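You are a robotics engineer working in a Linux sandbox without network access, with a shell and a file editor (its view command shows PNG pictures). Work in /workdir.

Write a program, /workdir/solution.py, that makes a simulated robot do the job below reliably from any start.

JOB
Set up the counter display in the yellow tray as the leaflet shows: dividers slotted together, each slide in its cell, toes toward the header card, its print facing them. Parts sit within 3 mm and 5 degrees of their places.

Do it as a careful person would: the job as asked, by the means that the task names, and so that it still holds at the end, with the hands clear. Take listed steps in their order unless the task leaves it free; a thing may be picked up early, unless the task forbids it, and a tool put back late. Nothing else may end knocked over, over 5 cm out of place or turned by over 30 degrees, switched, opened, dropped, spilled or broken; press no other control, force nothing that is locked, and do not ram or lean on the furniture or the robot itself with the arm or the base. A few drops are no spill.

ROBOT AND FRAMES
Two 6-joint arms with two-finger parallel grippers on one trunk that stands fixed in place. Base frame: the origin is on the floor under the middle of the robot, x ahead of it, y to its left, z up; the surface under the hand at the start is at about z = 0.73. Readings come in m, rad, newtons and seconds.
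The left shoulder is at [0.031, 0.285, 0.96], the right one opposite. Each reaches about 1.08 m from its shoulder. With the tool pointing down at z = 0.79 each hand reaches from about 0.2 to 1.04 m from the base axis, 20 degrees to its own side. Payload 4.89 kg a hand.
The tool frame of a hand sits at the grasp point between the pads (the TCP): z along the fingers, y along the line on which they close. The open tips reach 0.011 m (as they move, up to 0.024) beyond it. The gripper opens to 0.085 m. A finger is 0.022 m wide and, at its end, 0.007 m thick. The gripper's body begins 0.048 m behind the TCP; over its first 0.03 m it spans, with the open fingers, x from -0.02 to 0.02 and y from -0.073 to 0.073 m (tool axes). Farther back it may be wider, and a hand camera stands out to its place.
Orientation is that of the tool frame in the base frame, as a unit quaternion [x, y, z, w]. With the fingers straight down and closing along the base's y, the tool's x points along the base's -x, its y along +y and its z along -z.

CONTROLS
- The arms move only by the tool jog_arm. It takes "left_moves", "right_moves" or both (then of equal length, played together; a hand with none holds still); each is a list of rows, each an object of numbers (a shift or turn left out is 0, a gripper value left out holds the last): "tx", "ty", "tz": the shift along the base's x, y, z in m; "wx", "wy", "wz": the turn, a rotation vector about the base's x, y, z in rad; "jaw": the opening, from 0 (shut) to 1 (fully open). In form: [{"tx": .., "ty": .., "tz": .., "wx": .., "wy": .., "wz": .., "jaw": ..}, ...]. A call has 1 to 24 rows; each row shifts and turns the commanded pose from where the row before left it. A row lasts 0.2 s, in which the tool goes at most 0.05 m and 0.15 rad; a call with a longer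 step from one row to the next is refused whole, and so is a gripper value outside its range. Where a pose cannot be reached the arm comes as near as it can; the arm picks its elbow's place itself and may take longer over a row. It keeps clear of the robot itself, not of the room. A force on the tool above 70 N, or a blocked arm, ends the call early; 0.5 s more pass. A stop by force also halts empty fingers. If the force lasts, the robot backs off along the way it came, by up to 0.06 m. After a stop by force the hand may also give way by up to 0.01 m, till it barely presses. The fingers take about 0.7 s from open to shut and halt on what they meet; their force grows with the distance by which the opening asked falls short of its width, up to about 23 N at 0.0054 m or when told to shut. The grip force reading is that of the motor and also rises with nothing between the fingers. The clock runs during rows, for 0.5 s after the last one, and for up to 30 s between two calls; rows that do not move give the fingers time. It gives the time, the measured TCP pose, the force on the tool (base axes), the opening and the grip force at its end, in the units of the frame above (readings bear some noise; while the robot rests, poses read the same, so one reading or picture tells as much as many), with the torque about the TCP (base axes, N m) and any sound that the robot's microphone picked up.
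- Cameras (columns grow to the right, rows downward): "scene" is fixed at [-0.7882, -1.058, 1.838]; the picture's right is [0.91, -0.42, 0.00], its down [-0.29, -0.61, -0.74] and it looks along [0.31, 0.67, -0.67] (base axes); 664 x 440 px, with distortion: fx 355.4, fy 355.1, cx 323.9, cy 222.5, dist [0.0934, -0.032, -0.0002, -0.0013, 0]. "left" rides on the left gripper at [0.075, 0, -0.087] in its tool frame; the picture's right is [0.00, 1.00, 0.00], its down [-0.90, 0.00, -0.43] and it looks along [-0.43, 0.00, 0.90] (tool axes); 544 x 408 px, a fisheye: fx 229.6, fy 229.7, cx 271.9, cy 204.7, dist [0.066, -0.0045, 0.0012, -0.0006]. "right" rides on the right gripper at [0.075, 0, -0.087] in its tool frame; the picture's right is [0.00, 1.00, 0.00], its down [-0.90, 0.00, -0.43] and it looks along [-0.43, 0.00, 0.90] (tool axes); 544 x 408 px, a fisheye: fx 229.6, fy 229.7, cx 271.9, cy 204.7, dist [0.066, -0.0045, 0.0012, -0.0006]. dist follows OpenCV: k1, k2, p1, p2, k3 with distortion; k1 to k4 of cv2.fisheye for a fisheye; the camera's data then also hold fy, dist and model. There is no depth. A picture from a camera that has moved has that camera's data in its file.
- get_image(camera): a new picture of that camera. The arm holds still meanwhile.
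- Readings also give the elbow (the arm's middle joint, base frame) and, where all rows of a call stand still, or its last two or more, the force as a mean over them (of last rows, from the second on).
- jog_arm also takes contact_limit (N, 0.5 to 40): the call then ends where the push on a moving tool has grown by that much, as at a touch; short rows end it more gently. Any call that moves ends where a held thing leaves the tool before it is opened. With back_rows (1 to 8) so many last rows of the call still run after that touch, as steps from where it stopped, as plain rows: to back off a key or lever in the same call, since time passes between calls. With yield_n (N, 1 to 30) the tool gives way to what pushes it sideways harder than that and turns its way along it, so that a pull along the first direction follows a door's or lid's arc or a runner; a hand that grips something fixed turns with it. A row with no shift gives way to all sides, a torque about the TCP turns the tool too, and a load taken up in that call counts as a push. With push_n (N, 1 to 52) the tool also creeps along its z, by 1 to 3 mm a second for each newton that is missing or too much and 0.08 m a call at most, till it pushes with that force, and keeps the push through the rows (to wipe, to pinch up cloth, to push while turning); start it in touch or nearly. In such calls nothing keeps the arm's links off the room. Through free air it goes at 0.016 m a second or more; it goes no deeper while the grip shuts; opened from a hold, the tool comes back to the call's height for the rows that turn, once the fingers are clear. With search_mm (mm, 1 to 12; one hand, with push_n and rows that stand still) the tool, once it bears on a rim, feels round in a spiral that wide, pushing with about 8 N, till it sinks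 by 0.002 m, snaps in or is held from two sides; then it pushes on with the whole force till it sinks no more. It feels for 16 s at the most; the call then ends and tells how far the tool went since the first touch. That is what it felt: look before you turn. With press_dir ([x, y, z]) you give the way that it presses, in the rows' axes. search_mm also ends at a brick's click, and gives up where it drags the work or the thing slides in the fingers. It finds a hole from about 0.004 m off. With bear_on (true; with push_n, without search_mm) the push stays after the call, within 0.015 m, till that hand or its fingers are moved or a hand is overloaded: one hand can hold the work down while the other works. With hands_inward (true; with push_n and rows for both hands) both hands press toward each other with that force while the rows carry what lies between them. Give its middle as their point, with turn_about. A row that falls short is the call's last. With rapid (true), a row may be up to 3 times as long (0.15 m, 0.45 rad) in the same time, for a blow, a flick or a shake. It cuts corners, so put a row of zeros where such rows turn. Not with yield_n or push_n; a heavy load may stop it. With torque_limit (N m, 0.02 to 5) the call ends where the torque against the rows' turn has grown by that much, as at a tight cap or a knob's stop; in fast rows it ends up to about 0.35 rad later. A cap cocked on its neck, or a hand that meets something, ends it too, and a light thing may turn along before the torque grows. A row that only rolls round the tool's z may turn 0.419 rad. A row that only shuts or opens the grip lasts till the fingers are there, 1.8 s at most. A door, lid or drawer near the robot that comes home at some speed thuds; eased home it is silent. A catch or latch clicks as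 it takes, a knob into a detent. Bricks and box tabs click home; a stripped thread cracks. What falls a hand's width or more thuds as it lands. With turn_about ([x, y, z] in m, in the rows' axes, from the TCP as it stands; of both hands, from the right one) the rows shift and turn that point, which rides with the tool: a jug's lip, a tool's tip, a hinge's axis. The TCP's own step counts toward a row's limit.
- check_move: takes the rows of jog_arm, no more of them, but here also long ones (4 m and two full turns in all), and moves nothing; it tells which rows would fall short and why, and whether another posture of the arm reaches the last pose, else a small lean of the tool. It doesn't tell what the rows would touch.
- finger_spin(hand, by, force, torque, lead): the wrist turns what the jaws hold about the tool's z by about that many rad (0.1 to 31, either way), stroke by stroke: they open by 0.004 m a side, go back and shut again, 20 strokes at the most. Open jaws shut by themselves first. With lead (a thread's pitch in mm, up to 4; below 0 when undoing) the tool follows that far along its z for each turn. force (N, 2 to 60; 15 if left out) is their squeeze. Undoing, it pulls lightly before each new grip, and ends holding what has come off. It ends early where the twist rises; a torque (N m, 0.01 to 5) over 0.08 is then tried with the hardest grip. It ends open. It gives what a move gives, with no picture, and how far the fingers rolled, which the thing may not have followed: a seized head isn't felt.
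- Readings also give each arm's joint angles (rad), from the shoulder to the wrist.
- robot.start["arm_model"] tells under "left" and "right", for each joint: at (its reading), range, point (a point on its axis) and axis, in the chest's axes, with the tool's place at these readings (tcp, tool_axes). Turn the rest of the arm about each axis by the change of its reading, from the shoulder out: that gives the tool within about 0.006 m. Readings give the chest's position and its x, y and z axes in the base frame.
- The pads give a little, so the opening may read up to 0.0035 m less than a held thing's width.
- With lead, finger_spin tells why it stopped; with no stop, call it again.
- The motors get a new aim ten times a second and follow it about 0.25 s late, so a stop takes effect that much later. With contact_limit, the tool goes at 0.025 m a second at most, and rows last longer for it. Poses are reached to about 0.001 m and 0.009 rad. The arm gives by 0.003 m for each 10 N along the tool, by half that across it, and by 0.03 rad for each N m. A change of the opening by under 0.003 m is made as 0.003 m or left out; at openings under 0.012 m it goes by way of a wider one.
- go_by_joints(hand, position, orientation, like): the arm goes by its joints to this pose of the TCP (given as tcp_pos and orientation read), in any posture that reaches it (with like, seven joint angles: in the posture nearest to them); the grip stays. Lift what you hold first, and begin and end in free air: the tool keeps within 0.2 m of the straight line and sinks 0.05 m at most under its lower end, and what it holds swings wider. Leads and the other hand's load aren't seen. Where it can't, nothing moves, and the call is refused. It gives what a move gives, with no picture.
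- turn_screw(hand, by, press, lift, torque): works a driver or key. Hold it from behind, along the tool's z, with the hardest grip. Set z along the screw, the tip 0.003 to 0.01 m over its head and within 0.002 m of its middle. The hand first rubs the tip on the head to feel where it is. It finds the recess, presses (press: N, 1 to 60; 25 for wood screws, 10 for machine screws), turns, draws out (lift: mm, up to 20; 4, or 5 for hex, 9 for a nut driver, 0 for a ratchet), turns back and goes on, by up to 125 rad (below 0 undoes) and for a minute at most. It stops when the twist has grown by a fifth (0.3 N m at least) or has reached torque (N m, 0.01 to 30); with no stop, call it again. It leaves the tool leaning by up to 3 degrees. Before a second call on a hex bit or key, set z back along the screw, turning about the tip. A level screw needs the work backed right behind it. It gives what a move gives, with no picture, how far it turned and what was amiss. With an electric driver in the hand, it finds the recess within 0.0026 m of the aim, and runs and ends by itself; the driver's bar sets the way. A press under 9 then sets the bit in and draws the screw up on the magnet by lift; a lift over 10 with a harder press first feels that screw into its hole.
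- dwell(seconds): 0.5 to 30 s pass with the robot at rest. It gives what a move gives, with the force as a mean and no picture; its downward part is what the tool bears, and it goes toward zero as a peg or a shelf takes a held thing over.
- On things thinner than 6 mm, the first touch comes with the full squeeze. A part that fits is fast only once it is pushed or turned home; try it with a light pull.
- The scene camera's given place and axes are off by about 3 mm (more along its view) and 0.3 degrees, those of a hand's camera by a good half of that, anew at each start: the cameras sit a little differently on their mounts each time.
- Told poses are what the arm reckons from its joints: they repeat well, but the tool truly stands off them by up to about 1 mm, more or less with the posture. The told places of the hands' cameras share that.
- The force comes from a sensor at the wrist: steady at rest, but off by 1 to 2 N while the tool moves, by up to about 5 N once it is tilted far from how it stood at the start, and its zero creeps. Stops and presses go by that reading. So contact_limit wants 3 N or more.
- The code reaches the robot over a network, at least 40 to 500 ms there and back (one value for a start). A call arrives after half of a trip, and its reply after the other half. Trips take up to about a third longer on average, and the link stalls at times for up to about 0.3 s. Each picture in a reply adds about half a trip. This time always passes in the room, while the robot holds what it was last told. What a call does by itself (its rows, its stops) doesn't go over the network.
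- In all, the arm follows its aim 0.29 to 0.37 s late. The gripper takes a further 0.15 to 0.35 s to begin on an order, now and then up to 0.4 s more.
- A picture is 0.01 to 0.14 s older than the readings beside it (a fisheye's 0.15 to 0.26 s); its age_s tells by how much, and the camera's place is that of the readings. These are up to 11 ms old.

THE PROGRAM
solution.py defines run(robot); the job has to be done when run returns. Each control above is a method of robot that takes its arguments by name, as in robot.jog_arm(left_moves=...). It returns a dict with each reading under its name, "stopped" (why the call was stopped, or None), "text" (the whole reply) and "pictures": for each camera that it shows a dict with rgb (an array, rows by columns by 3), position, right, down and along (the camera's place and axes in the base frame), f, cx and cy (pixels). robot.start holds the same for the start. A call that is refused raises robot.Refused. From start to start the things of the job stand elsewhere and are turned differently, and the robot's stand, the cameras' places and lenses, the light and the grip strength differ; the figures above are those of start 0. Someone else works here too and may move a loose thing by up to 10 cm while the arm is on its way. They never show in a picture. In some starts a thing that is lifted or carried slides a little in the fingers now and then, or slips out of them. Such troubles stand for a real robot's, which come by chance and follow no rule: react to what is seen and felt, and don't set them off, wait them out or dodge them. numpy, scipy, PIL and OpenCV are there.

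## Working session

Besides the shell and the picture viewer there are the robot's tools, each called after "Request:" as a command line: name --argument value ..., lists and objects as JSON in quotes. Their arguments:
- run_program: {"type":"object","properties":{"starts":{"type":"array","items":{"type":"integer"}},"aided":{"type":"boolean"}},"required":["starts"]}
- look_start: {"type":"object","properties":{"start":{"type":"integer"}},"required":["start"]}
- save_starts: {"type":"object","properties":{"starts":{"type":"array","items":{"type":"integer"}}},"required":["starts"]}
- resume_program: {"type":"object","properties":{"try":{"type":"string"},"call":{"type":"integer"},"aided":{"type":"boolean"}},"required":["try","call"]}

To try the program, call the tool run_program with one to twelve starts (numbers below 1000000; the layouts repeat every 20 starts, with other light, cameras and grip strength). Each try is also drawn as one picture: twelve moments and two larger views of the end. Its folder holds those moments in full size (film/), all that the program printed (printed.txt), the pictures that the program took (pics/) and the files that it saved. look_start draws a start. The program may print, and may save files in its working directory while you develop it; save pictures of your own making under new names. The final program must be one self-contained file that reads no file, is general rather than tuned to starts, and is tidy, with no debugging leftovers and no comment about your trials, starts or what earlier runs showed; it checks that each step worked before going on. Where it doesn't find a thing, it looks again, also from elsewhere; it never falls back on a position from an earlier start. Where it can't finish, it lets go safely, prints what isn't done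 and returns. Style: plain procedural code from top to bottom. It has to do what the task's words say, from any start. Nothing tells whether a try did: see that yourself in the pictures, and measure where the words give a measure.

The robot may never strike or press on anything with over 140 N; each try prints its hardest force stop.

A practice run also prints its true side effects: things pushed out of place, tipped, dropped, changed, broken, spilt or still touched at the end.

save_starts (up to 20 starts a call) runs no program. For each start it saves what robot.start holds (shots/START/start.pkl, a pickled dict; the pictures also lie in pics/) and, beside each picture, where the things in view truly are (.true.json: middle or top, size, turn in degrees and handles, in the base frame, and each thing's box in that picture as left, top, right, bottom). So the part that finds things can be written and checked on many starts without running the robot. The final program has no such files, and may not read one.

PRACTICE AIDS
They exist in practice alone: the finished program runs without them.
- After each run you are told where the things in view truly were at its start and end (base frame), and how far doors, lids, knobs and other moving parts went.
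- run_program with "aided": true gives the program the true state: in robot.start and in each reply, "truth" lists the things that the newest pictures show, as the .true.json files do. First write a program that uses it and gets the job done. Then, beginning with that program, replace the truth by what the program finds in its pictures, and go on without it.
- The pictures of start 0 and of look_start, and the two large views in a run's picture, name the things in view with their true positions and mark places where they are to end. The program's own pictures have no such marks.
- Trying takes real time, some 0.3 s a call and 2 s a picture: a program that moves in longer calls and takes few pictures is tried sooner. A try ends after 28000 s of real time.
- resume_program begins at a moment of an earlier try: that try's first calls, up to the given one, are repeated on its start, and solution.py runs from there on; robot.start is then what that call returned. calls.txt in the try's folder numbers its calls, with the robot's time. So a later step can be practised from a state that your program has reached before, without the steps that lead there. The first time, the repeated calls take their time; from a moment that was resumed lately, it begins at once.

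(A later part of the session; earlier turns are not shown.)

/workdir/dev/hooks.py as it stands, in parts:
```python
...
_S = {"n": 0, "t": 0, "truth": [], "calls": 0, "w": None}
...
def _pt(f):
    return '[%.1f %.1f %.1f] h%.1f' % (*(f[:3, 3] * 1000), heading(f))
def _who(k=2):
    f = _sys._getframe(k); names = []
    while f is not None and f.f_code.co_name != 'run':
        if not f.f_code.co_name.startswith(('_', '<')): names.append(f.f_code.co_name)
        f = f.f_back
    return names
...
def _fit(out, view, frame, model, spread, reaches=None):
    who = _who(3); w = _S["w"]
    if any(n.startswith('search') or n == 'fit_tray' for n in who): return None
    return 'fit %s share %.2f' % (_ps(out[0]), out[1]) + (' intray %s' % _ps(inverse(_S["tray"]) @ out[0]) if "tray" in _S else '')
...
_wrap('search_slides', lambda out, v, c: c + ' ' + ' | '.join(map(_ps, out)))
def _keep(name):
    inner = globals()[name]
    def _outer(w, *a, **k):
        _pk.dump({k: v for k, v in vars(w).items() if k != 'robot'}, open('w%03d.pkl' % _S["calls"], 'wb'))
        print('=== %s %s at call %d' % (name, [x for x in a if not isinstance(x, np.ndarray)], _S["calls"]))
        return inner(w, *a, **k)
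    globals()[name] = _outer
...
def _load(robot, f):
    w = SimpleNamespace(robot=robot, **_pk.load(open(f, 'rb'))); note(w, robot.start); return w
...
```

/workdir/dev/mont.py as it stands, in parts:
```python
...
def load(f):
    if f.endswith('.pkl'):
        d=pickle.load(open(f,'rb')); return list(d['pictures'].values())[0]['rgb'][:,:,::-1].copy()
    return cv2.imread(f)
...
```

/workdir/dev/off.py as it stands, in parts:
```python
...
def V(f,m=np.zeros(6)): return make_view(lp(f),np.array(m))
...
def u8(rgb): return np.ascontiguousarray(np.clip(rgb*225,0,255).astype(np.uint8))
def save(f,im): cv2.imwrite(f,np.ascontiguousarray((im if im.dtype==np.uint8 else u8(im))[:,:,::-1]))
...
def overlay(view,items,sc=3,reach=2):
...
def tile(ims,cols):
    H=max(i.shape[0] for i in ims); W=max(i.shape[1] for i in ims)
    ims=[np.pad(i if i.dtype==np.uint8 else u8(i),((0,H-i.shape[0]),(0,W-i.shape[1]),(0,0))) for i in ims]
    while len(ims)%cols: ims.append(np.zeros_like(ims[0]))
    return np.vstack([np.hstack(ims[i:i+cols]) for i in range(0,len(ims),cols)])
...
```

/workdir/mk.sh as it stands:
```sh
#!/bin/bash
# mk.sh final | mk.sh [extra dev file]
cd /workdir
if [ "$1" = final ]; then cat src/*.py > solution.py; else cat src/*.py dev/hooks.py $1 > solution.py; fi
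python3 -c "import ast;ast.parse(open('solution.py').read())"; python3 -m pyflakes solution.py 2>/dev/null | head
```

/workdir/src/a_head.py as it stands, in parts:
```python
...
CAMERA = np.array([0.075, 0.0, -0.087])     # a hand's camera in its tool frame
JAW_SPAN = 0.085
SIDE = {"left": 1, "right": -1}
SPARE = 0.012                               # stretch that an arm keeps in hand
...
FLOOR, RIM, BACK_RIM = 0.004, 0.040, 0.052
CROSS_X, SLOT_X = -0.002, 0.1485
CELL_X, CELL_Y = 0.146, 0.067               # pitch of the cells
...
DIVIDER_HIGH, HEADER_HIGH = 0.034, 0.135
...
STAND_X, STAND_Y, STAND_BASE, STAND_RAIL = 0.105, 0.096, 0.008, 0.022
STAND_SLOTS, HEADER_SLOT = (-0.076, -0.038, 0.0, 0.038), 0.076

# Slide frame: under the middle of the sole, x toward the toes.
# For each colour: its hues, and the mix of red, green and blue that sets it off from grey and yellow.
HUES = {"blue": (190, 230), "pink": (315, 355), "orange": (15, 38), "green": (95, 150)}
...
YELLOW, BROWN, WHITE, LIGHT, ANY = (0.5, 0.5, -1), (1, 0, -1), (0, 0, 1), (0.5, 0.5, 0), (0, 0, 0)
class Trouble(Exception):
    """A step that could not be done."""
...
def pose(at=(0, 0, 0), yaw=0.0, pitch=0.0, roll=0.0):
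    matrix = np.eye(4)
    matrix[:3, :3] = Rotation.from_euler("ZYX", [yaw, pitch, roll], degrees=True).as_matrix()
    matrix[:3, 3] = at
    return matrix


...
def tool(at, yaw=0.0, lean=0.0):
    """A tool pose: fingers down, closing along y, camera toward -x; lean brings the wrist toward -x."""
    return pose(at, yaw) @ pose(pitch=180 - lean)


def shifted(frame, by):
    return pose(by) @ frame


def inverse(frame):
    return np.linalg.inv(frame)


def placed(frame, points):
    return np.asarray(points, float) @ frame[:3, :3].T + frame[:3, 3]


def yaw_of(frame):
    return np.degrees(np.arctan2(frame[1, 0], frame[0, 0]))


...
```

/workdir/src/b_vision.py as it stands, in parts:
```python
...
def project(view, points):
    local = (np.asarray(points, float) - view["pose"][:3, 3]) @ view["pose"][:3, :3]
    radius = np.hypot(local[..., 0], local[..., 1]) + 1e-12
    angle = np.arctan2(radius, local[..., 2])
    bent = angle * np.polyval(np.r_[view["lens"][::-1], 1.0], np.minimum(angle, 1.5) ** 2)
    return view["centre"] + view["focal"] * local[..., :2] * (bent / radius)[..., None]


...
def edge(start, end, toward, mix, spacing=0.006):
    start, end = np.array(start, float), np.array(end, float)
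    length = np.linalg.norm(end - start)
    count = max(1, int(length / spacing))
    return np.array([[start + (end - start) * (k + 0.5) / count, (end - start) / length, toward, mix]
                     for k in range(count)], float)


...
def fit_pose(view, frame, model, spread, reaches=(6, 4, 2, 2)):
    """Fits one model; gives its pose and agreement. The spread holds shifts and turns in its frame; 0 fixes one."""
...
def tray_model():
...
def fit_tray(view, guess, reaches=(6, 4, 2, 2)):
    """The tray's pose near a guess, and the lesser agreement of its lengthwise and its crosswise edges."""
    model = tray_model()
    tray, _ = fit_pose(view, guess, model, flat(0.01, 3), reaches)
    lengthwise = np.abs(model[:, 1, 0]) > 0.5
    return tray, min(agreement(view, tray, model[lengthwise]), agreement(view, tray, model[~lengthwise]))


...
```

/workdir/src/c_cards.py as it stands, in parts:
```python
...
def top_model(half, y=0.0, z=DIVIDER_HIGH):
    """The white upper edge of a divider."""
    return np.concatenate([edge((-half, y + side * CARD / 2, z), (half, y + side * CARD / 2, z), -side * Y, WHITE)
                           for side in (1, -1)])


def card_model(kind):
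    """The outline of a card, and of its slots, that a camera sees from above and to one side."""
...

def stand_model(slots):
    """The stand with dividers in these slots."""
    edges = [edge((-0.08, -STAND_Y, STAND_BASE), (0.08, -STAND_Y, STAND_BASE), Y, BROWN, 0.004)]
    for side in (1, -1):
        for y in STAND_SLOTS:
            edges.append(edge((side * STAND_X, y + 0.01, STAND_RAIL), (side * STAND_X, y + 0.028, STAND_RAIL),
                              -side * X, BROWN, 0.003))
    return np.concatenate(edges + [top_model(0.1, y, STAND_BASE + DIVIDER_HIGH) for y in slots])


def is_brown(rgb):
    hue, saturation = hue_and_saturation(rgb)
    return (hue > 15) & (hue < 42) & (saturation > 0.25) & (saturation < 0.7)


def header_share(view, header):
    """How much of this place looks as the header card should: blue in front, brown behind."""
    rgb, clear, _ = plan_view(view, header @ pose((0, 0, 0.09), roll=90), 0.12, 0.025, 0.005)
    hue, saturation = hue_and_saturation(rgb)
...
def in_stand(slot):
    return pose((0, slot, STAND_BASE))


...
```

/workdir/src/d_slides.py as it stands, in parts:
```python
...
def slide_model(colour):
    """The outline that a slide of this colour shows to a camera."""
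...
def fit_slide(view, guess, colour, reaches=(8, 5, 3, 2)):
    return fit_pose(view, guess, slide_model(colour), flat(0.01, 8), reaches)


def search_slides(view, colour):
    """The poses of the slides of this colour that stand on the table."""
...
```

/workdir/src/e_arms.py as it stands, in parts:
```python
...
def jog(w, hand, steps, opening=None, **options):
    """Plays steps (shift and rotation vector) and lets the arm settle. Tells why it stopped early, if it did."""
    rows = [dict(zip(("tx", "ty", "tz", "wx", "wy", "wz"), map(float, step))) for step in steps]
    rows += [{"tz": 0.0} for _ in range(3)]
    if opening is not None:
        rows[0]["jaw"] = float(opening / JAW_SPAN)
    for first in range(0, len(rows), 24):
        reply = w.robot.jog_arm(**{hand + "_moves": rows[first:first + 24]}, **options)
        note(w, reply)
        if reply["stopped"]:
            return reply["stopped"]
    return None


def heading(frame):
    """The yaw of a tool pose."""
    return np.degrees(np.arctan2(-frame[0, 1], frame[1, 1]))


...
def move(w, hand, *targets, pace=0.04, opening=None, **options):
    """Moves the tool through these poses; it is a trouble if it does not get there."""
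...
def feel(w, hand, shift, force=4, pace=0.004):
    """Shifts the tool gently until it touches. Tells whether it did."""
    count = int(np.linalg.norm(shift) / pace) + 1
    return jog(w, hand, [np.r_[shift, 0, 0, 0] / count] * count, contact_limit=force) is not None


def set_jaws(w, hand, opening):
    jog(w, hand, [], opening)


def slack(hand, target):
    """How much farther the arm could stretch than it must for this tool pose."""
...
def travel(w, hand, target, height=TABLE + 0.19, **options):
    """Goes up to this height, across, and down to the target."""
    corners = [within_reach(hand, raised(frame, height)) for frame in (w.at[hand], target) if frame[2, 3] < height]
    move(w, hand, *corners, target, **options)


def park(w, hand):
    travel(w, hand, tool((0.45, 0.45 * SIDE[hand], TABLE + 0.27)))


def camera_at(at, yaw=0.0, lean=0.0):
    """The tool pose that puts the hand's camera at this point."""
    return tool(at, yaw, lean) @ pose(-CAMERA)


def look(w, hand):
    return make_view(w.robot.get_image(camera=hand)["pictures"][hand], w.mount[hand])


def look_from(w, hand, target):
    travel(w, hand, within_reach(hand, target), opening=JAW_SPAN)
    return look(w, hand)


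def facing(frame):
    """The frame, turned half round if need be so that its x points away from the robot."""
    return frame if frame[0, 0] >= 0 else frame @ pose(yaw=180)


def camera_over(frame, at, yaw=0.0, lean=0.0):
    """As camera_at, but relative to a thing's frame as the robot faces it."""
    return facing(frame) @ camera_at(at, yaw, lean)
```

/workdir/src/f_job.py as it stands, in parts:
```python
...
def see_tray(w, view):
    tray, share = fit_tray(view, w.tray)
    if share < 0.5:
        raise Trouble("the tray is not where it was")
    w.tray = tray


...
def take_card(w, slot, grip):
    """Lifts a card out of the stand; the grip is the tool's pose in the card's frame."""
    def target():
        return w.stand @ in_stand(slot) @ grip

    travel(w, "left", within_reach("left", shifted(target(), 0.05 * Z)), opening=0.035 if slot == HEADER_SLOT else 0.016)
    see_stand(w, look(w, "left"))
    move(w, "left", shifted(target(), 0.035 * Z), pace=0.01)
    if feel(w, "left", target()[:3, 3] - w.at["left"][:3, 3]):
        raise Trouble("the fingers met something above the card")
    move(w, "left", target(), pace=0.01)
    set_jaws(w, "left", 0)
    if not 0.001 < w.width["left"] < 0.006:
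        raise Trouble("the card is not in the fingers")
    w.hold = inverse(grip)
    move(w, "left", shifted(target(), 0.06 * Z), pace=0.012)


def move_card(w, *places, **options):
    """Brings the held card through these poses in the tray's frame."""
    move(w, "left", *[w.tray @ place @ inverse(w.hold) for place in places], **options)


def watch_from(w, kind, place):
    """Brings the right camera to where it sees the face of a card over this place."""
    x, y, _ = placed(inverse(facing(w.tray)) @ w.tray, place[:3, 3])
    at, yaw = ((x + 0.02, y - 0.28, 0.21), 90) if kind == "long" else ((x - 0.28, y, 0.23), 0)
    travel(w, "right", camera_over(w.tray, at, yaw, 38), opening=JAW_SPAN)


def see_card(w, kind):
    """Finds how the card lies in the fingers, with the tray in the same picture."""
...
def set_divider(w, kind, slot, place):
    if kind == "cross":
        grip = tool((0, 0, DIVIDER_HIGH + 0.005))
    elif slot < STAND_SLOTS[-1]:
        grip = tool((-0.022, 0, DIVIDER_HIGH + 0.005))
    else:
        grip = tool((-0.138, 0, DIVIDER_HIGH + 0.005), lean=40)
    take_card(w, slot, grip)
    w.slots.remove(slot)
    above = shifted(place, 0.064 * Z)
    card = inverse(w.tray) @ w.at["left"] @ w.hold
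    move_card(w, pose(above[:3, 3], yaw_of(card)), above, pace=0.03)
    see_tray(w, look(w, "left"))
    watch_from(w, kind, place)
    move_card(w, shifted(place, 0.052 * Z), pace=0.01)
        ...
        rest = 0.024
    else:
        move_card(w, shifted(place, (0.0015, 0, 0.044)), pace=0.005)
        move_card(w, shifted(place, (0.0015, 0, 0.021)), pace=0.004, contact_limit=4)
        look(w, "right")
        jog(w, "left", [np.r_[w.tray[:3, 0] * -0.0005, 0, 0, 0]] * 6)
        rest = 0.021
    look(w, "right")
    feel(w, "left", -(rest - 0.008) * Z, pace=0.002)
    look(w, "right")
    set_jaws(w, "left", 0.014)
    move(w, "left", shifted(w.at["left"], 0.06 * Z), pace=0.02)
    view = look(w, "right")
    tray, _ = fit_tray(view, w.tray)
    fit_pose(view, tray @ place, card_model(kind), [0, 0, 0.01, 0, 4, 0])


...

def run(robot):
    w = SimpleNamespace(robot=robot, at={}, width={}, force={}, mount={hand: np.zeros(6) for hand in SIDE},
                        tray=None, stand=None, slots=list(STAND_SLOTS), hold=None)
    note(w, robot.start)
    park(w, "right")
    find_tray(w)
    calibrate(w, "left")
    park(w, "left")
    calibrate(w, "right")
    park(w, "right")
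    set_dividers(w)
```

View /workdir/runs/007_start0/film.png

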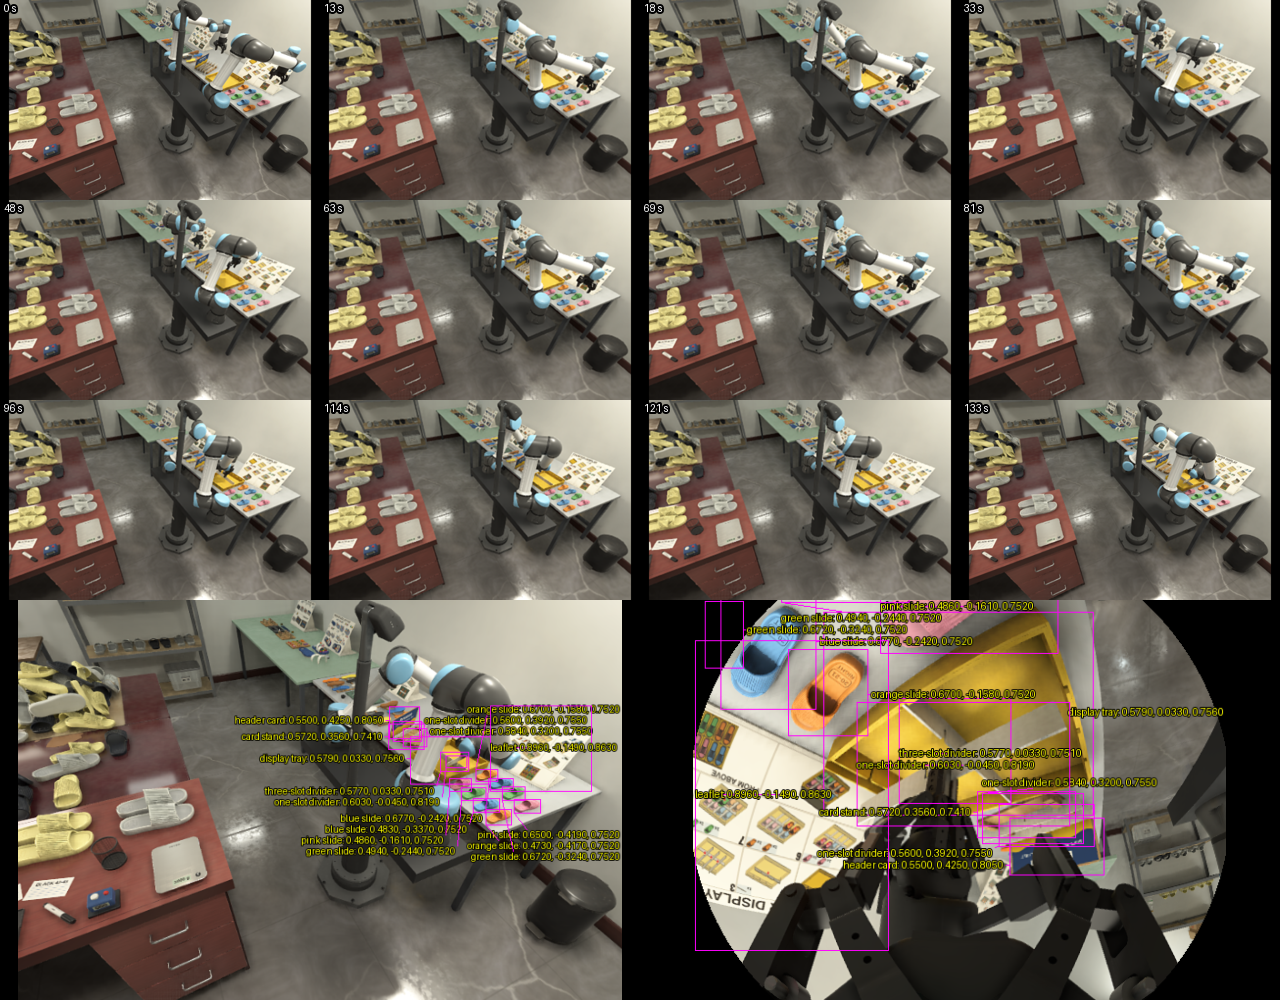

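```bash
cd /workdir; python3 - <<'E'
s=open('/workdir/src/c_cards.py').read()
a=s.index('def stand_model'); b=s.index('def is_brown')
s=s[:a]+'''def stand_model(slots):
    """The stand with dividers in these slots."""
    tops = [top_model(0.1, y, STAND_BASE + DIVIDER_HIGH) for y in slots]

    def outline(view, frame):
        x, y, z = placed(inverse(frame), view["pose"][:3, 3])
        low = 0 if y < -STAND_Y else STAND_BASE
        edges = [edge((-0.08, -STAND_Y, low), (0.08, -STAND_Y, low), Y, BROWN, 0.004)]
        for side in (1, -1):
            out, high = max(STAND_END, key=lambda corner: (corner[0] - side * x) / (z - corner[1]))
            edges += [edge((side * out, slot + 0.01, high), (side * out, slot + 0.028, high), -side * X, BROWN, 0.003)
                      for slot in STAND_SLOTS]
        return np.concatenate(edges + tops)

    return outline


'''+s[b:]
open('/workdir/src/c_cards.py','w').write(s)
s=open('/workdir/src/a_head.py').read()
s=s.replace('STAND_SLOTS, H','STAND_END = ((STAND_X, STAND_RAIL), (0.110, STAND_BASE), (0.110, 0.0))     # x and z of its end\'s corners\nSTAND_SLOTS, H')
s=s.replace('# For each colour','SLIDE_LEAN, SLIDE_OPEN, SLIDE_SHUT = -25, 0.066, 0.034\n# For each colour')
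open('/workdir/src/a_head.py','w').write(s)
s=open('/workdir/src/e_arms.py').read().replace('range(3)]','range(2)]')
s=s.replace('''    jog(w, hand, [], opening)
''','''    jog(w, hand, [np.zeros(6)], opening)
''')
open('/workdir/src/e_arms.py','w').write(s)
s=open('/workdir/src/f_job.py').read()
s=s.replace('''    at, yaw = ((x + 0.02, y - 0.28, 0.21), 90) if kind == "long" else ((x - 0.28, y, 0.23), 0)
    travel(w, "right", camera_over(w.tray, at, yaw, 38), opening=JAW_SPAN)
''','''    yaw = 85 if kind == "long" else np.degrees(np.arccos(min(1, (w.tray[0, 3] + x - 0.29) / 0.28)))
    travel(w, "right", facing(w.tray) @ pose((x, y, 0), yaw) @ camera_at((-0.28, 0, 0.22), lean=38), opening=JAW_SPAN)
''')
s=s.replace('''    fit_pose(view, tray @ place, card_model(kind), [0, 0, 0.01, 0, 4, 0])
''','''    fit_pose(view, tray @ place, top_model(0.13), [0, 0, 0.01, 0, 4, 0])
    park(w, "right")
''')
s=s.replace('''    move(w, "left", target(), pace=0.01)
''','')
a=s.index('def run(')
s=s[:a]+'''def header_grip(w, tray):
    """The most upright grip on the header card with which the left arm reaches its slot, or None."""
    for along, lean in ((0, 0), (0, 15), (0, 30), (0.04, 30)):
        for turn in (0, 180):
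            grip = pose(yaw=turn) @ tool((-along, 0, HEADER_HIGH - 0.003), lean=lean)
            ends = (w.stand @ in_stand(HEADER_SLOT) @ grip, tray @ pose((SLOT_X, 0, FLOOR), -90) @ grip)
            if abs(heading(ends[0])) < 90 and all(slack("left", shifted(end, 0.06 * Z)) > SPARE for end in ends):
                return grip
    return None


def set_header(w):
    place = pose((SLOT_X, 0, FLOOR), -90)
    take_card(w, HEADER_SLOT, header_grip(w, w.tray))
    card = inverse(w.tray) @ w.at["left"] @ w.hold
    middle = (0, 0, FLOOR + 0.064)
    move_card(w, pose(middle, yaw_of(card)), pose(middle, -90), shifted(place, (-0.007, 0, 0.058)), pace=0.03)
    see_tray(w, look(w, "left"))
    watch_from(w, "header", place)
    see_card(w, "header")
    move_card(w, shifted(place, (-0.006, 0, 0.042)), pace=0.005, contact_limit=4)
    move_card(w, shifted(place, (0.0025, 0, 0.041)), pace=0.002)
    look(w, "right")
    feel(w, "left", -0.015 * Z, 5, 0.002)
    look(w, "right")
    jog(w, "left", [np.r_[w.tray[:3, 0] * -0.001, 0, 0, 0]] * 2)
    feel(w, "left", -0.024 * Z, 5, 0.004)
    set_jaws(w, "left", 0.03)
    move(w, "left", shifted(w.at["left"], 0.04 * Z), pace=0.02)
    view = look(w, "right")
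    tray, _ = fit_tray(view, w.tray)
    fit_pose(view, tray @ place, card_model("header"), [0.002, 0, 0.01, 1, 3, 0])
    park(w, "right")


# ---------------------------------------------------------------- setting the slides

def cell_of(colour, foot):
    row, column = {"blue": (1, 1), "pink": (1, -1), "orange": (-1, 1), "green": (-1, -1)}[colour]
    return pose((CROSS_X + row * CELL_X / 2, (column + SIDE[foot] / 2) * CELL_Y, FLOOR))


def slide_grip(cell):
    """The grip on the strap, fore and aft, that leans the wrist toward the right arm when over this cell."""
    return pose((0.014, 0, 0.036), -90 if cell[0, 0] > 0 else 90) @ tool((0, 0, 0), lean=SLIDE_LEAN) @ pose(-0.008 * Z)


def over_slide(slide, grip):
    """The tool pose from which the camera looks straight down on a slide."""
    camera = placed(grip, CAMERA)
    return slide @ shifted(grip, np.array([0.0, 0, 0.19]) - camera)


def set_slide(w, colour, foot, slide):
    grip = slide_grip(w.tray)
    view = look_from(w, "right", over_slide(slide, grip))
    slide, share = fit_slide(view, slide, colour)
    move(w, "right", shifted(slide @ grip, 0.035 * Z), pace=0.02, opening=SLIDE_OPEN)
    if feel(w, "right", (slide @ grip)[:3, 3] - w.at["right"][:3, 3]):
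        raise Trouble("the fingers met something above the slide")
    set_jaws(w, "right", SLIDE_SHUT)
    cell = cell_of(colour, foot)
    move(w, "right", shifted(slide @ grip, 0.062 * Z), shifted(w.tray @ cell @ grip, 0.058 * Z), pace=0.03)
    view = look(w, "right")
    see_tray(w, view)
    slide, share = fit_pose(view, w.at["right"] @ inverse(grip), slide_model(colour), [0.004, 0.004, 0.002, 3, 3, 3])
    grip = inverse(slide) @ w.at["right"]
    move(w, "right", shifted(w.tray @ cell @ grip, 0.04 * Z), pace=0.01)
    feel(w, "right", (w.tray @ cell @ grip)[:3, 3] - w.at["right"][:3, 3], 3)
    look(w, "right")
    set_jaws(w, "right", SLIDE_OPEN - 0.004)
    move(w, "right", shifted(w.at["right"], 0.035 * Z), over_slide(w.tray @ cell, slide_grip(w.tray)), pace=0.02)
    view = look(w, "right")
    see_tray(w, view)
    fit_slide(view, w.tray @ cell, colour)


def set_slides(w):
    view = look_from(w, "right", camera_over(w.tray, (-0.05, -0.35, 0.33), 0, -15))
    for colour in HUES:
        for foot, slide in zip(SIDE, search_slides(view, colour)):
            set_slide(w, colour, foot, slide)


'''+s[a:]+'''    park(w, "left")
    set_slides(w)
    park(w, "right")
    set_header(w)
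    park(w, "left")
'''
open('/workdir/src/f_job.py','w').write(s)
E
cat > /tmp/res.py <<'E'
def _resume(robot):
    w=_load(robot,'/workdir/runs/007_start0/w045.pkl')
    park(w,'right')
    for slot, y in zip(list(w.slots), (-CELL_Y, 0, CELL_Y)):
        set_divider(w, "long", slot, pose((CROSS_X, y, FLOOR), 0))
    park(w, "left")
    set_slides(w)
    park(w, "right")
    set_header(w)
    park(w, "left")
E
./mk.sh /tmp/res.py; sed -n 42,48p runs/007_start0/calls.txt | cut -c1-120; ls runs/007_start0/ | head -40 | tr '\n' ' '
```

```text
42 103.3 s get_image
43 105.2 s jog_arm
44 107.4 s jog_arm
45 107.7 s get_image
46 113.6 s jog_arm
47 113.9 s get_image
48 116.1 s jog_arm
calls.txt film film.png pics printed.txt solution.py v003.pkl v005.pkl v007.pkl v009.pkl v011.pkl v014.pkl v016.pkl v018.pkl v020.pkl v023.pkl v025.pkl v033.pkl v036.pkl v040.pkl v042.pkl v045.pkl v047.pkl v054.pkl w023.pkl w045.pkl 
```

Request:
resume_program --try "007_start0" --call 44 --aided true

```text
start 0: the program crashed; ended at 209 s after 46 calls; force stops 0; side effects: none; picture: runs/008_start0/film.png
truly, at the start (base frame, m): display tray middle [0.579, 0.034, 0.756], turned -88.0 degrees; three-slot divider middle [0.572, 0.358, 0.755], turned 18.0 degrees; one-slot divider middle [0.56, 0.394, 0.755], turned 18.0 degrees; one-slot divider middle [0.583, 0.322, 0.755], turned 18.0 degrees; one-slot divider middle [0.595, 0.286, 0.755], turned 18.0 degrees; header card middle [0.549, 0.427, 0.805], turned 18.0 degrees; blue slide middle [0.677, -0.242, 0.752], turned -93.0 degrees; blue slide middle [0.483, -0.337, 0.752], turned -92.0 degrees; pink slide middle [0.65, -0.419, 0.752], turned -90.0 degrees; pink slide middle [0.486, -0.161, 0.752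], turned -85.0 degrees; orange slide middle [0.473, -0.417, 0.752], turned -86.0 degrees; orange slide middle [0.67, -0.158, 0.752], turned -87.0 degrees; green slide middle [0.494, -0.244, 0.752], turned -88.0 degrees; green slide middle [0.672, -0.324, 0.752], turned -84.0 degrees; card stand middle [0.572, 0.358, 0.741], turned -72.0 degrees; leaflet middle [0.896, -0.149, 0.863], turned -81.0 degrees
truly, at the end (base frame, m): display tray middle [0.578, 0.032, 0.756], turned -88.0 degrees; three-slot divider middle [0.576, 0.033, 0.751], turned -88.0 degrees; one-slot divider middle [0.561, 0.391, 0.755], turned 18.0 degrees; one-slot divider middle [0.576, 0.033, 0.751], turned 3.0 degrees; one-slot divider middle [0.579, -0.035, 0.751], turned 3.0 degrees; header card middle [0.55, 0.423, 0.805], turned 18.0 degrees; blue slide middle [0.677, -0.242, 0.752], turned -93.0 degrees; blue slide middle [0.483, -0.337, 0.752], turned -92.0 degrees; pink slide middle [0.65, -0.419, 0.752], turned -90.0 degrees; pink slide middle [0.486, -0.161, 0.752], turned -85.0 degrees; orange slide middle [0.473, -0.417, 0.752], turned -86.0 degrees; orange slide middle [0.67, -0.158, 0.752], turned -87.0 degrees; green slide middle [0.494, -0.244, 0.752], turned -88.0 degrees; green slide middle [0.672, -0.324, 0.752], turned -84.0 degrees; card stand middle [0.572, 0.355, 0.741], turned -72.0 degrees; yellow sole layer middle [0.505, 0.594, 0.745], turned -90.0 degrees
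p0.23 r-0.23
 35   187 move<move_card<set_divider: l [557.2 31.9 816.5] h2.1 F[-0.2  0.1  0.3] T[-0.03, -0.05, 0.0] w2.9 
 36   189 move<move_card<set_divider: l [557.3 31.6 793.2] h2.5 F[-0.1  0.1  0.2] T[-0.02, -0.01, 0.01] w2.9 
 37   189 set_divider: LOOK right one-s[0.578, 0.032, 0.772] y3 t0
 38   192 set_divider: l [555.0 31.6 793.2] h2.4 F[ 1.   0.7 -0.1] T[-0.08, 0.07, -0.01] w2.9 
 39   192 set_divider: LOOK right one-s[0.576, 0.032, 0.772] y2 t0
 40   196 feel<set_divider: l [554.5 31.6 779.3] h2.5 F[-0.2  0.4  0.9] T[-0.06, -0.03, 0.01] w2.9 
 41   196 set_divider: LOOK right 
 42   198 set_jaws<set_divider: l [554.5 31.6 779.4] h2.5 F[0.1 0.4 0.7] T[-0.07, 0.01, 0.01] w14.1 
 43   200 move<set_divider: l [554.3 31.6 840.0] h2.5 F[ 0.1  0.1 -0.1] T[-0.02, 0.01, -0.01] w14.1 
 44   200 set_divider: LOOK right 
 44   200 set_divider: tray [578.0 33.3 730.0] y2.46 p0.00 r0.00 share 0.98
 44   200 set_divider: fit [576.0 33.2 734.0] y2.46 p0.81 r0.00 share 0.60 intray [-2.0 -0.0 4.0] y0.00 p0.81 r0.00
=== set_divider ['long', 0.038] at call 45
END real 144 s, sim 209 s, calls 46, looks 14
Traceback (most recent call last):
  File "solution.py", line 876, in run
    try: (globals().get('_resume') or _run)(_Robot(robot))
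         ~~~~~~~~~~~~~~~~~~~~~~~~~~~~~~~~~~^^^^^^^^^^^^^^^
  File "solution.py", line 882, in _resume
    set_divider(w, "long", slot, pose((CROSS_X, y, FLOOR), 0))
    ~~~~~~~~~~~^^^^^^^^^^^^^^^^^^^^^^^^^^^^^^^^^^^^^^^^^^^^^^^
  File "solution.py", line 867, in _outer
    return inner(w, *a, **k)
  File "solution.py", line 666, in set_divider
    take_card(w, slot, grip)
    ~~~~~~~~~^^^^^^^^^^^^^^^
  File "solution.py", line 621, in take_card
    travel(w, "left", within_reach("left", shifted(target(), 0.05 * Z)), opening=0.035 if slot == HEADER_SLOT else 0.016)
    ~~~~~~^^^^^^^^^^^^^^^^^^^^^^^^^^^^^^^^^^^^^^^^^^^^^^^^^^^^^^^^^^^^^^^^^^^^^^^^^^^^^^^^^^^^^^^^^^^^^^^^^^^^^^^^^^^^^^^
  File "solution.py", line 540, in travel
    move(w, hand, *corners, target, **options)
    ~~~~^^^^^^^^^^^^^^^^^^^^^^^^^^^^^^^^^^^^^^
  File "solution.py", line 502, in move
    raise Trouble(f"the {hand} hand did not get to its place ({stopped or 'out of reach'})")
<run_path>.Trouble: the left hand did not get to its place (out of reach)
```

```bash
cd /workdir; cut -c1-190 runs/008_start0/printed.txt | grep -v '^ *File\|^    [a-z~^]' | head -52; ls runs/008_start0/pics | tr '\n' ' '
cat >> dev/off.py <<'E'
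def RV(run,call,first=0):
    """view of a run by the hooks' call number; first = calls replayed before a resume"""
    d=glob.glob('/workdir/runs/%03d_*'%run)[0]; m=pickle.load(open(d+'/v%03d.pkl'%call,'rb'))
    fs=sorted(f for f in glob.glob(d+'/pics/*.png') if not f.split('/')[-1].startswith('000')); vs=sorted(glob.glob(d+'/v*.pkl'))
    fs=fs[len(fs)-len(vs):]
    v=V(fs[vs.index(d+'/v%03d.pkl'%call)],m['mount']); v['tray']=m['tray']; return v
def zoom(v,P,half=(90,60),sc=4):
    q=project(v,P).astype(int); im=np.pad(u8(v['rgb']),((200,200),(200,200),(0,0)))
    return cv2.resize(im[q[1]+200-half[1]:q[1]+200+half[1],q[0]+200-half[0]:q[0]+200+half[0]],None,fx=sc,fy=sc,interpolation=cv2.INTER_CUBIC)
E
cat > /tmp/m.py <<'E'
exec(open('/workdir/dev/off.py').read())
ims=[]
for c in sorted(glob.glob('runs/008_start0/v*.pkl'))[2:7]:
    v=RV(8,int(c[-7:-4])); ims.append(zoom(v,placed(v['tray'],[0,-0.067,0.04]),(135,60),3))
save('/tmp/a.png',tile(ims,2))
E
python3 /tmp/m.py
```

```text
=== set_divider ['long', -0.076] at call 1
  3   117 take_card<set_divider: LOOK left 
  3   117 see_stand<take_card<set_divider: fit [572.5 356.3 730.0] y18.20 p0.00 r0.00 share 0.90
  4   119 move<take_card<set_divider: l [576.0 277.3 812.0] h18.4 F[0.3 0.6 0.2] T[-0.06, 0.03, 0.0] w16.6 
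  5   122 feel<take_card<set_divider: l [575.2 277.2 776.8] h18.4 F[-0.1  0.1  0.3] T[0.0, -0.02, 0.02] w16.6 
  6   124 set_jaws<take_card<set_divider: l [575.2 277.4 776.8] h18.3 F[-0.2  0.9  0.2] T[0.02, -0.01, -0.03] w3.2 
  7   127 move<take_card<set_divider: l [574.8 276.9 836.7] h18.4 F[ 0.4  0.2 -0.7] T[-0.03, 0.06, -0.01] w2.9 
  8   131 move<move_card<set_divider: l [558.4 -33.7 836.7] h2.4 F[0.1 0.1 0.1] T[-0.01, 0.0, 0.03] w2.9 
  9   131 set_divider: LOOK left one-s[0.58, -0.033, 0.815] y2 t0
  9   131 see_tray<set_divider: tray [580.4 32.7 730.0] y2.55 p0.00 r0.00 share 1.00
 11   138 move<move_card<set_divider: l [559.0 -35.2 824.9] h2.4 F[0.5 0.6 0.4] T[-0.07, 0.06, 0.0] w2.9 
 12   138 see_card<set_divider: LOOK right one-s[0.581, -0.035, 0.803] y2 t0
 12   138 see_tray<see_card<set_divider: tray [579.7 33.4 730.0] y2.53 p0.00 r0.00 share 0.72
 12   138 see_card<set_divider: fit [580.7 -33.9 786.6] y2.39 p-0.14 r-0.01 share 0.92 intray [-2.0 -67.2 56.6] y-0.14 p-0.14 r-0.01
 13   140 move<move_card<set_divider: l [560.5 -34.9 816.5] h2.4 F[0.2 0.1 0.2] T[0.0, 0.01, -0.02] w2.9 
 14   143 move<move_card<set_divider: l [560.8 -35.1 793.3] h2.4 F[-0.2  0.1  0.5] T[-0.01, -0.04, 0.02] w2.9 
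 15   143 set_divider: LOOK right one-s[0.582, -0.035, 0.772] y2 t0
 16   146 set_divider: l [557.7 -34.7 793.5] h2.4 F[1.  0.  0.1] T[0.0, 0.09, -0.01] w2.9 
 17   146 set_divider: LOOK right one-s[0.579, -0.034, 0.772] y2 t0
 18   149 feel<set_divider: l [557.5 -34.8 779.7] h2.4 F[0.4 0.7 0.7] T[-0.07, 0.04, 0.03] w2.9 
 19   149 set_divider: LOOK right three[0.577, 0.032, 0.751] y-88 t2
 20   152 set_jaws<set_divider: l [557.5 -34.8 779.7] h2.7 F[0.1 0.5 0.3] T[-0.07, 0.0, 0.02] w14.1 
 21   154 move<set_divider: l [557.2 -34.6 839.8] h2.7 F[ 0.1  0.2 -0.8] T[-0.03, 0.02, 0.0] w14.1 
 22   154 set_divider: LOOK right 
 22   154 set_divider: tray [579.2 34.1 730.0] y2.49 p0.00 r0.00 share 0.88
 22   154 set_divider: fit [580.1 -32.9 735.1] y2.49 p-0.12 r0.00 share 0.51 intray [-2.0 -67.0 5.1] y0.00 p-0.12 r0.00
=== set_divider ['long', -0.038] at call 23
 25   163 take_card<set_divider: LOOK left 
 25   163 see_stand<take_card<set_divider: fit [572.6 356.3 730.0] y18.18 p0.00 r0.00 share 0.98 intray [7.4 322.1 0.0] y15.70 p0.00 r0.00
 26   166 move<take_card<set_divider: l [563.4 313.2 811.7] h18.1 F[0.1 0.7 0.4] T[-0.1, 0.01, 0.0] w16.6 
 27   169 feel<take_card<set_divider: l [564.0 313.2 776.4] h18.1 F[-0.3  0.8  0.1] T[-0.1, -0.04, 0.01] w16.6 
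 28   171 set_jaws<take_card<set_divider: l [564.0 313.2 776.4] h18.1 F[-0.5  0.7 -0.1] T[-0.08, -0.08, 0.01] w2.9 
 29   173 move<take_card<set_divider: l [563.2 312.9 837.6] h18.6 F[ 0.1  0.4 -0.4] T[-0.06, -0.01, -0.02] w2.9 
 30   177 move<move_card<set_divider: l [555.7 31.5 836.7] h2.4 F[ 0.2  0.3 -0.4] T[-0.02, 0.02, -0.01] w2.9 
 31   177 set_divider: LOOK left one-s[0.577, 0.032, 0.815] y3 t0
 31   177 see_tray<set_divider: tray [579.8 32.5 730.0] y2.48 p0.00 r0.00 share 1.00
 33   184 move<move_card<set_divider: l [556.1 32.1 824.7] h2.5 F[0.1 0.  0.6] T[0.01, 0.0, 0.0] w2.9 
 34   184 see_card<set_divider: LOOK right one-s[0.577, 0.032, 0.803] y3 t0
 34   184 see_tray<see_card<set_divider: tray [578.9 33.3 730.0] y2.49 p0.00 r0.00 share 0.72
 34   184 see_card<set_divider: fit [576.9 33.2 786.5] y2.53 p0.23 r-0.23 share 0.97 intray [-2.0 0.0 56.5] y0.04 p0.23 r-0.23
 35   187 move<move_card<set_divider: l [557.2 31.9 816.5] h2.1 F[-0.2  0.1  0.3] T[-0.03, -0.05, 0.0] w2.9 
 36   189 move<move_card<set_divider: l [557.3 31.6 793.2] h2.5 F[-0.1  0.1  0.2] T[-0.02, -0.01, 0.01] w2.9 
 37   189 set_divider: LOOK right one-s[0.578, 0.032, 0.772] y3 t0
 38   192 set_divider: l [555.0 31.6 793.2] h2.4 F[ 1.   0.7 -0.1] T[-0.08, 0.07, -0.01] w2.9 
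 39   192 set_divider: LOOK right one-s[0.576, 0.032, 0.772] y2 t0
 40   196 feel<set_divider: l [554.5 31.6 779.3] h2.5 F[-0.2  0.4  0.9] T[-0.06, -0.03, 0.01] w2.9 
 41   196 set_divider: LOOK right 
 42   198 set_jaws<set_divider: l [554.5 31.6 779.4] h2.5 F[0.1 0.4 0.7] T[-0.07, 0.01, 0.01] w14.1 
 43   200 move<set_divider: l [554.3 31.6 840.0] h2.5 F[ 0.1  0.1 -0.1] T[-0.02, 0.01, -0.01] w14.1 
 44   200 set_divider: LOOK right 
 44   200 set_divider: tray [578.0 33.3 730.0] y2.46 p0.00 r0.00 share 0.98
 44   200 set_divider: fit [576.0 33.2 734.0] y2.46 p0.81 r0.00 share 0.60 intray [-2.0 -0.0 4.0] y0.00 p0.81 r0.00
064_left.json 064_left.png 072_left.json 072_left.png 076_right.json 076_right.png 079_right.json 079_right.png 082_right.json 082_right.png 084_right.json 084_right.png 088_right.json 088_right.png 092_left.json 092_left.png 099_left.json 099_left.png 103_right.json 103_right.png 106_right.json 106_right.png 108_right.json 108_right.png 111_right.json 111_right.png 114_right.json 114_right.png 
```

View /tmp/a.png

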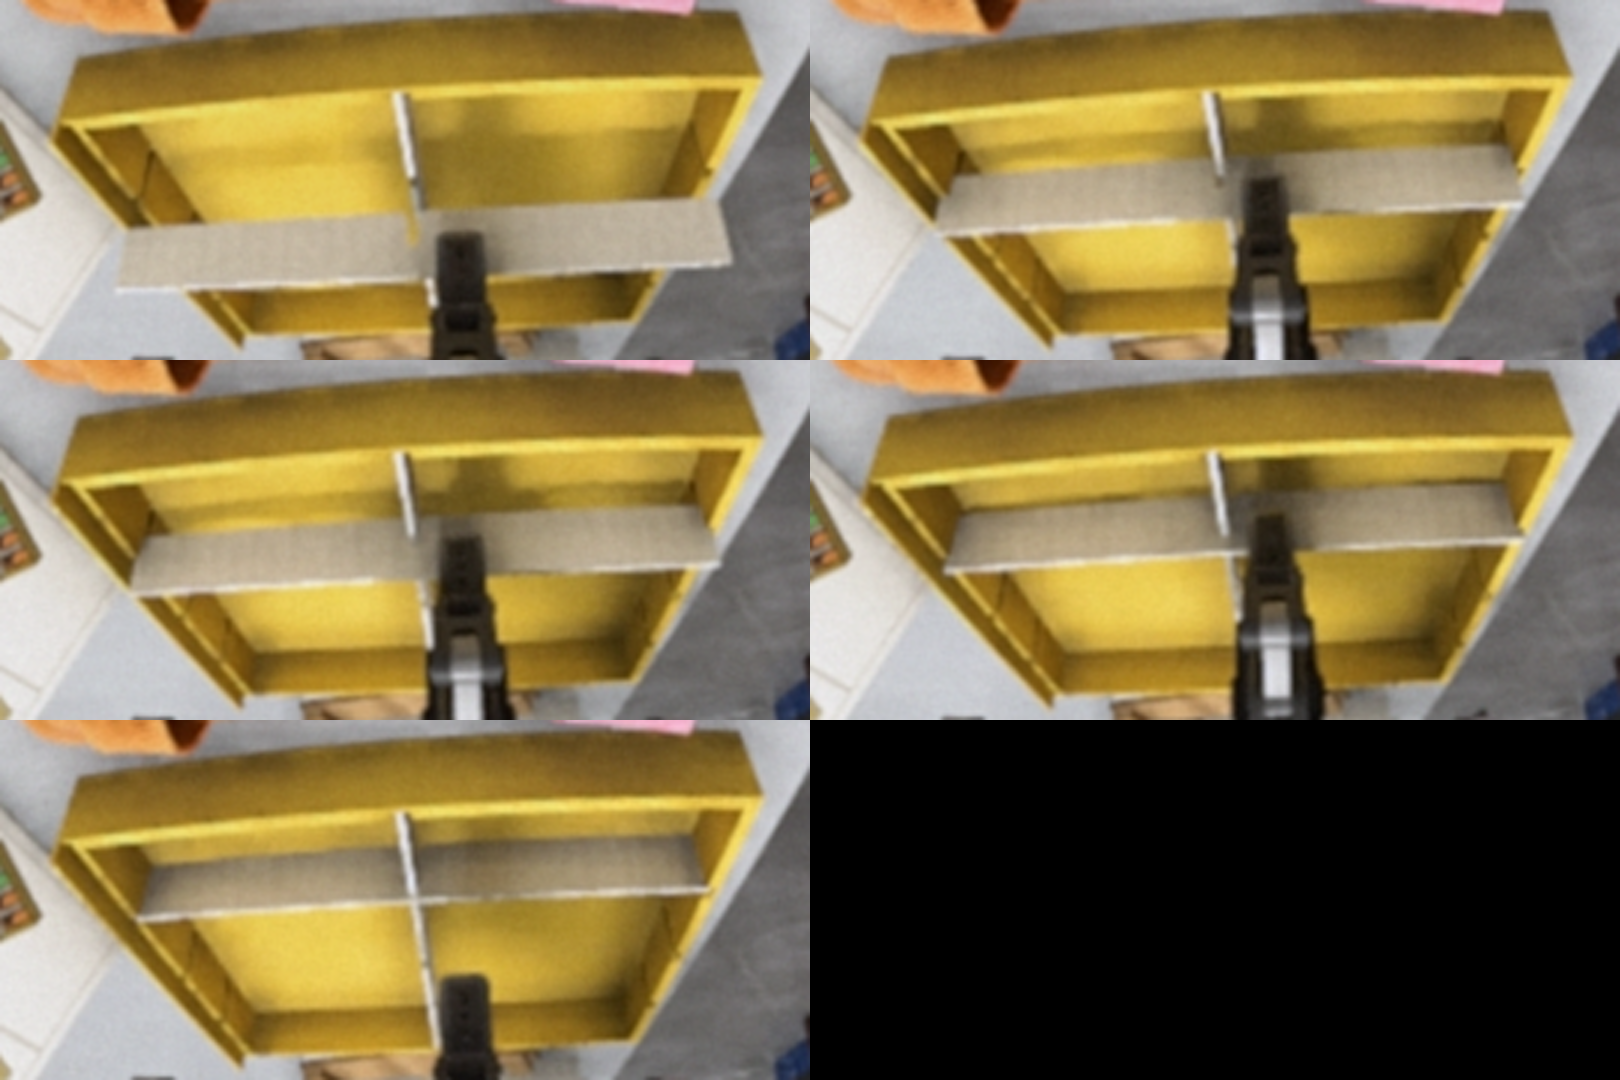

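```bash
cd /workdir; tail -4 runs/008_start0/calls.txt | cut -c1-100; head -3 runs/008_start0/calls.txt
sed -i 's/grip = tool((-0.138, 0, DIVIDER_HIGH + 0.005), lean=40)/grip = tool((-0.140, 0, DIVIDER_HIGH + 0.008), lean=28)/' src/f_job.py
sed -i 's/    feel(w, "left", -(rest - 0.008) \* Z, pace=0.002)/    feel(w, "left", -(rest - 0.011) * Z, pace=0.002)/' src/f_job.py
python3 - <<'E'
s=open('/workdir/dev/hooks.py').read()
s=s.replace("def _keep(name):","""_move = move
def move(w, hand, *t, **k):
    try: return _move(w, hand, *t, **k)
    except Trouble:
        print('MOVE FAILED', hand, _pt(w.at[hand]), 'wanted', _pt(t[-1]), _S["last"]["text"][:260].replace('\\n', ' ')); raise
def _keep(name):""").replace("n == 'fit_tray'","n == 'fit_tray'").replace("if not f.f_code.co_name.startswith(('_', '<'))","if not f.f_code.co_name.startswith(('_', '<')) and f.f_code.co_name != 'move'")
open('/workdir/dev/hooks.py','w').write(s)
E
cat > /tmp/res.py <<'E'
def _resume(robot):
    w=_load(robot,'/workdir/runs/008_start0/w045.pkl')
    set_divider(w, "long", w.slots[0], pose((CROSS_X, CELL_Y, FLOOR), 0))
    park(w, "left")
    set_slides(w)
    park(w, "right")
    set_header(w)
    park(w, "left")
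E
./mk.sh /tmp/res.py
```

```text
87 200.1 s jog_arm
88 200.4 s get_image
89 205.2 s jog_arm
90 208.8 s jog_arm
1 2.6 s jog_arm
2 5.2 s jog_arm
3 5.5 s get_image
```

Request:
resume_program --try "008_start0" --call 89 --aided true

```text
start 0: the program crashed; ended at 231 s after 11 calls; force stops 0; side effects: show rib0 is still touched; picture: runs/009_start0/film.png
truly, at the start (base frame, m): display tray middle [0.579, 0.034, 0.756], turned -88.0 degrees; three-slot divider middle [0.572, 0.358, 0.755], turned 18.0 degrees; one-slot divider middle [0.56, 0.394, 0.755], turned 18.0 degrees; one-slot divider middle [0.583, 0.322, 0.755], turned 18.0 degrees; one-slot divider middle [0.595, 0.286, 0.755], turned 18.0 degrees; header card middle [0.549, 0.427, 0.805], turned 18.0 degrees; blue slide middle [0.677, -0.242, 0.752], turned -93.0 degrees; blue slide middle [0.483, -0.337, 0.752], turned -92.0 degrees; pink slide middle [0.65, -0.419, 0.752], turned -90.0 degrees; pink slide middle [0.486, -0.161, 0.752], turned -85.0 degrees; orange slide middle [0.473, -0.417, 0.752], turned -86.0 degrees; orange slide middle [0.67, -0.158, 0.752], turned -87.0 degrees; green slide middle [0.494, -0.244, 0.752], turned -88.0 degrees; green slide middle [0.672, -0.324, 0.752], turned -84.0 degrees; card stand middle [0.572, 0.358, 0.741], turned -72.0 degrees; leaflet middle [0.896, -0.149, 0.863], turned -81.0 degrees
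truly, at the end (base frame, m): display tray middle [0.578, 0.032, 0.756], turned -88.0 degrees; three-slot divider middle [0.576, 0.033, 0.751], turned -88.0 degrees; one-slot divider middle [0.571, 0.098, 0.804], turned 2.0 degrees; one-slot divider middle [0.576, 0.033, 0.751], turned 3.0 degrees; one-slot divider middle [0.579, -0.035, 0.751], turned 3.0 degrees; header card middle [0.55, 0.423, 0.805], turned 18.0 degrees; blue slide middle [0.677, -0.242, 0.752], turned -93.0 degrees; blue slide middle [0.483, -0.337, 0.752], turned -92.0 degrees; pink slide middle [0.65, -0.419, 0.752], turned -90.0 degrees; pink slide middle [0.486, -0.161, 0.752], turned -85.0 degrees; orange slide middle [0.473, -0.417, 0.752], turned -86.0 degrees; orange slide middle [0.67, -0.158, 0.752], turned -87.0 degrees; green slide middle [0.494, -0.244, 0.752], turned -88.0 degrees; green slide middle [0.672, -0.324, 0.752], turned -84.0 degrees; card stand middle [0.572, 0.355, 0.741], turned -72.0 degrees; leaflet middle [0.896, -0.149, 0.863], turned -81.0 degrees
=== set_divider ['long', 0.038] at call 0
  2   209 take_card<set_divider: LOOK left 
  2   209 see_stand<take_card<set_divider: fit [573.3 355.7 730.0] y18.02 p0.00 r0.00 share 0.97
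  3   212 take_card<set_divider: l [427.8 348.4 815.6] h17.9 F[0.3 1.3 0.3] T[-0.19, 0.06, -0.04] w16.6 
  4   215 feel<take_card<set_divider: l [429.3 348.1 779.1] h17.9 F[0.3 1.  0.4] T[-0.15, 0.08, -0.05] w16.6 
  5   217 set_jaws<take_card<set_divider: l [429.5 348.5 778.9] h18.0 F[ 0.4  1.7 -0.1] T[-0.23, 0.06, -0.02] w3.2 
  6   220 take_card<set_divider: l [427.9 348.6 841.0] h17.9 F[ 0.3  0.8 -0.4] T[-0.09, 0.02, -0.04] w2.9 
  7   223 move_card<set_divider: l [435.7 92.8 839.0] h2.8 F[0.5 0.2 0. ] T[-0.04, 0.08, 0.01] w2.9 
  8   223 set_divider: LOOK left one-s[0.573, 0.099, 0.815] y3 t0
  8   223 see_tray<set_divider: tray [578.7 32.4 730.0] y2.46 p0.00 r0.00 share 0.68
 10   230 move_card<set_divider: l [433.8 93.7 828.6] h2.2 F[0.8 0.8 1. ] T[-0.1, 0.18, -0.01] w2.9 
 11   230 see_card<set_divider: LOOK right one-s[0.571, 0.098, 0.804] y2 t0
 11   230 see_tray<see_card<set_divider: tray [577.5 33.9 730.0] y2.53 p0.00 r0.00 share 0.44
END real 34 s, sim 230 s, calls 11, looks 3
Traceback (most recent call last):
  File "solution.py", line 881, in run
    try: (globals().get('_resume') or _run)(_Robot(robot))
         ~~~~~~~~~~~~~~~~~~~~~~~~~~~~~~~~~~^^^^^^^^^^^^^^^
  File "solution.py", line 885, in _resume
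    set_divider(w, "long", w.slots[0], pose((CROSS_X, CELL_Y, FLOOR), 0))
    ~~~~~~~~~~~^^^^^^^^^^^^^^^^^^^^^^^^^^^^^^^^^^^^^^^^^^^^^^^^^^^^^^^^^^
  File "solution.py", line 872, in _outer
    return inner(w, *a, **k)
  File "solution.py", line 674, in set_divider
    see_card(w, kind)
    ~~~~~~~~^^^^^^^^^
  File "solution.py", line 649, in see_card
    see_tray(w, view)
    ~~~~~~~~^^^^^^^^^
  File "solution.py", line 584, in see_tray
    raise Trouble("the tray is not where it was")
<run_path>.Trouble: the tray is not where it was
```

```bash
cd /workdir; cat > /tmp/m.py <<'E'
exec(open('/workdir/dev/off.py').read())
ims=[]
for c in (8,11):
    v=RV(9,c); t,s=fit_tray(v,v['tray']); ims.append(overlay(v,[(t,tray_model())],3)[:780])
save('/tmp/a.png',tile(ims,1))
E
python3 /tmp/m.py
```

```text
(no output)
```

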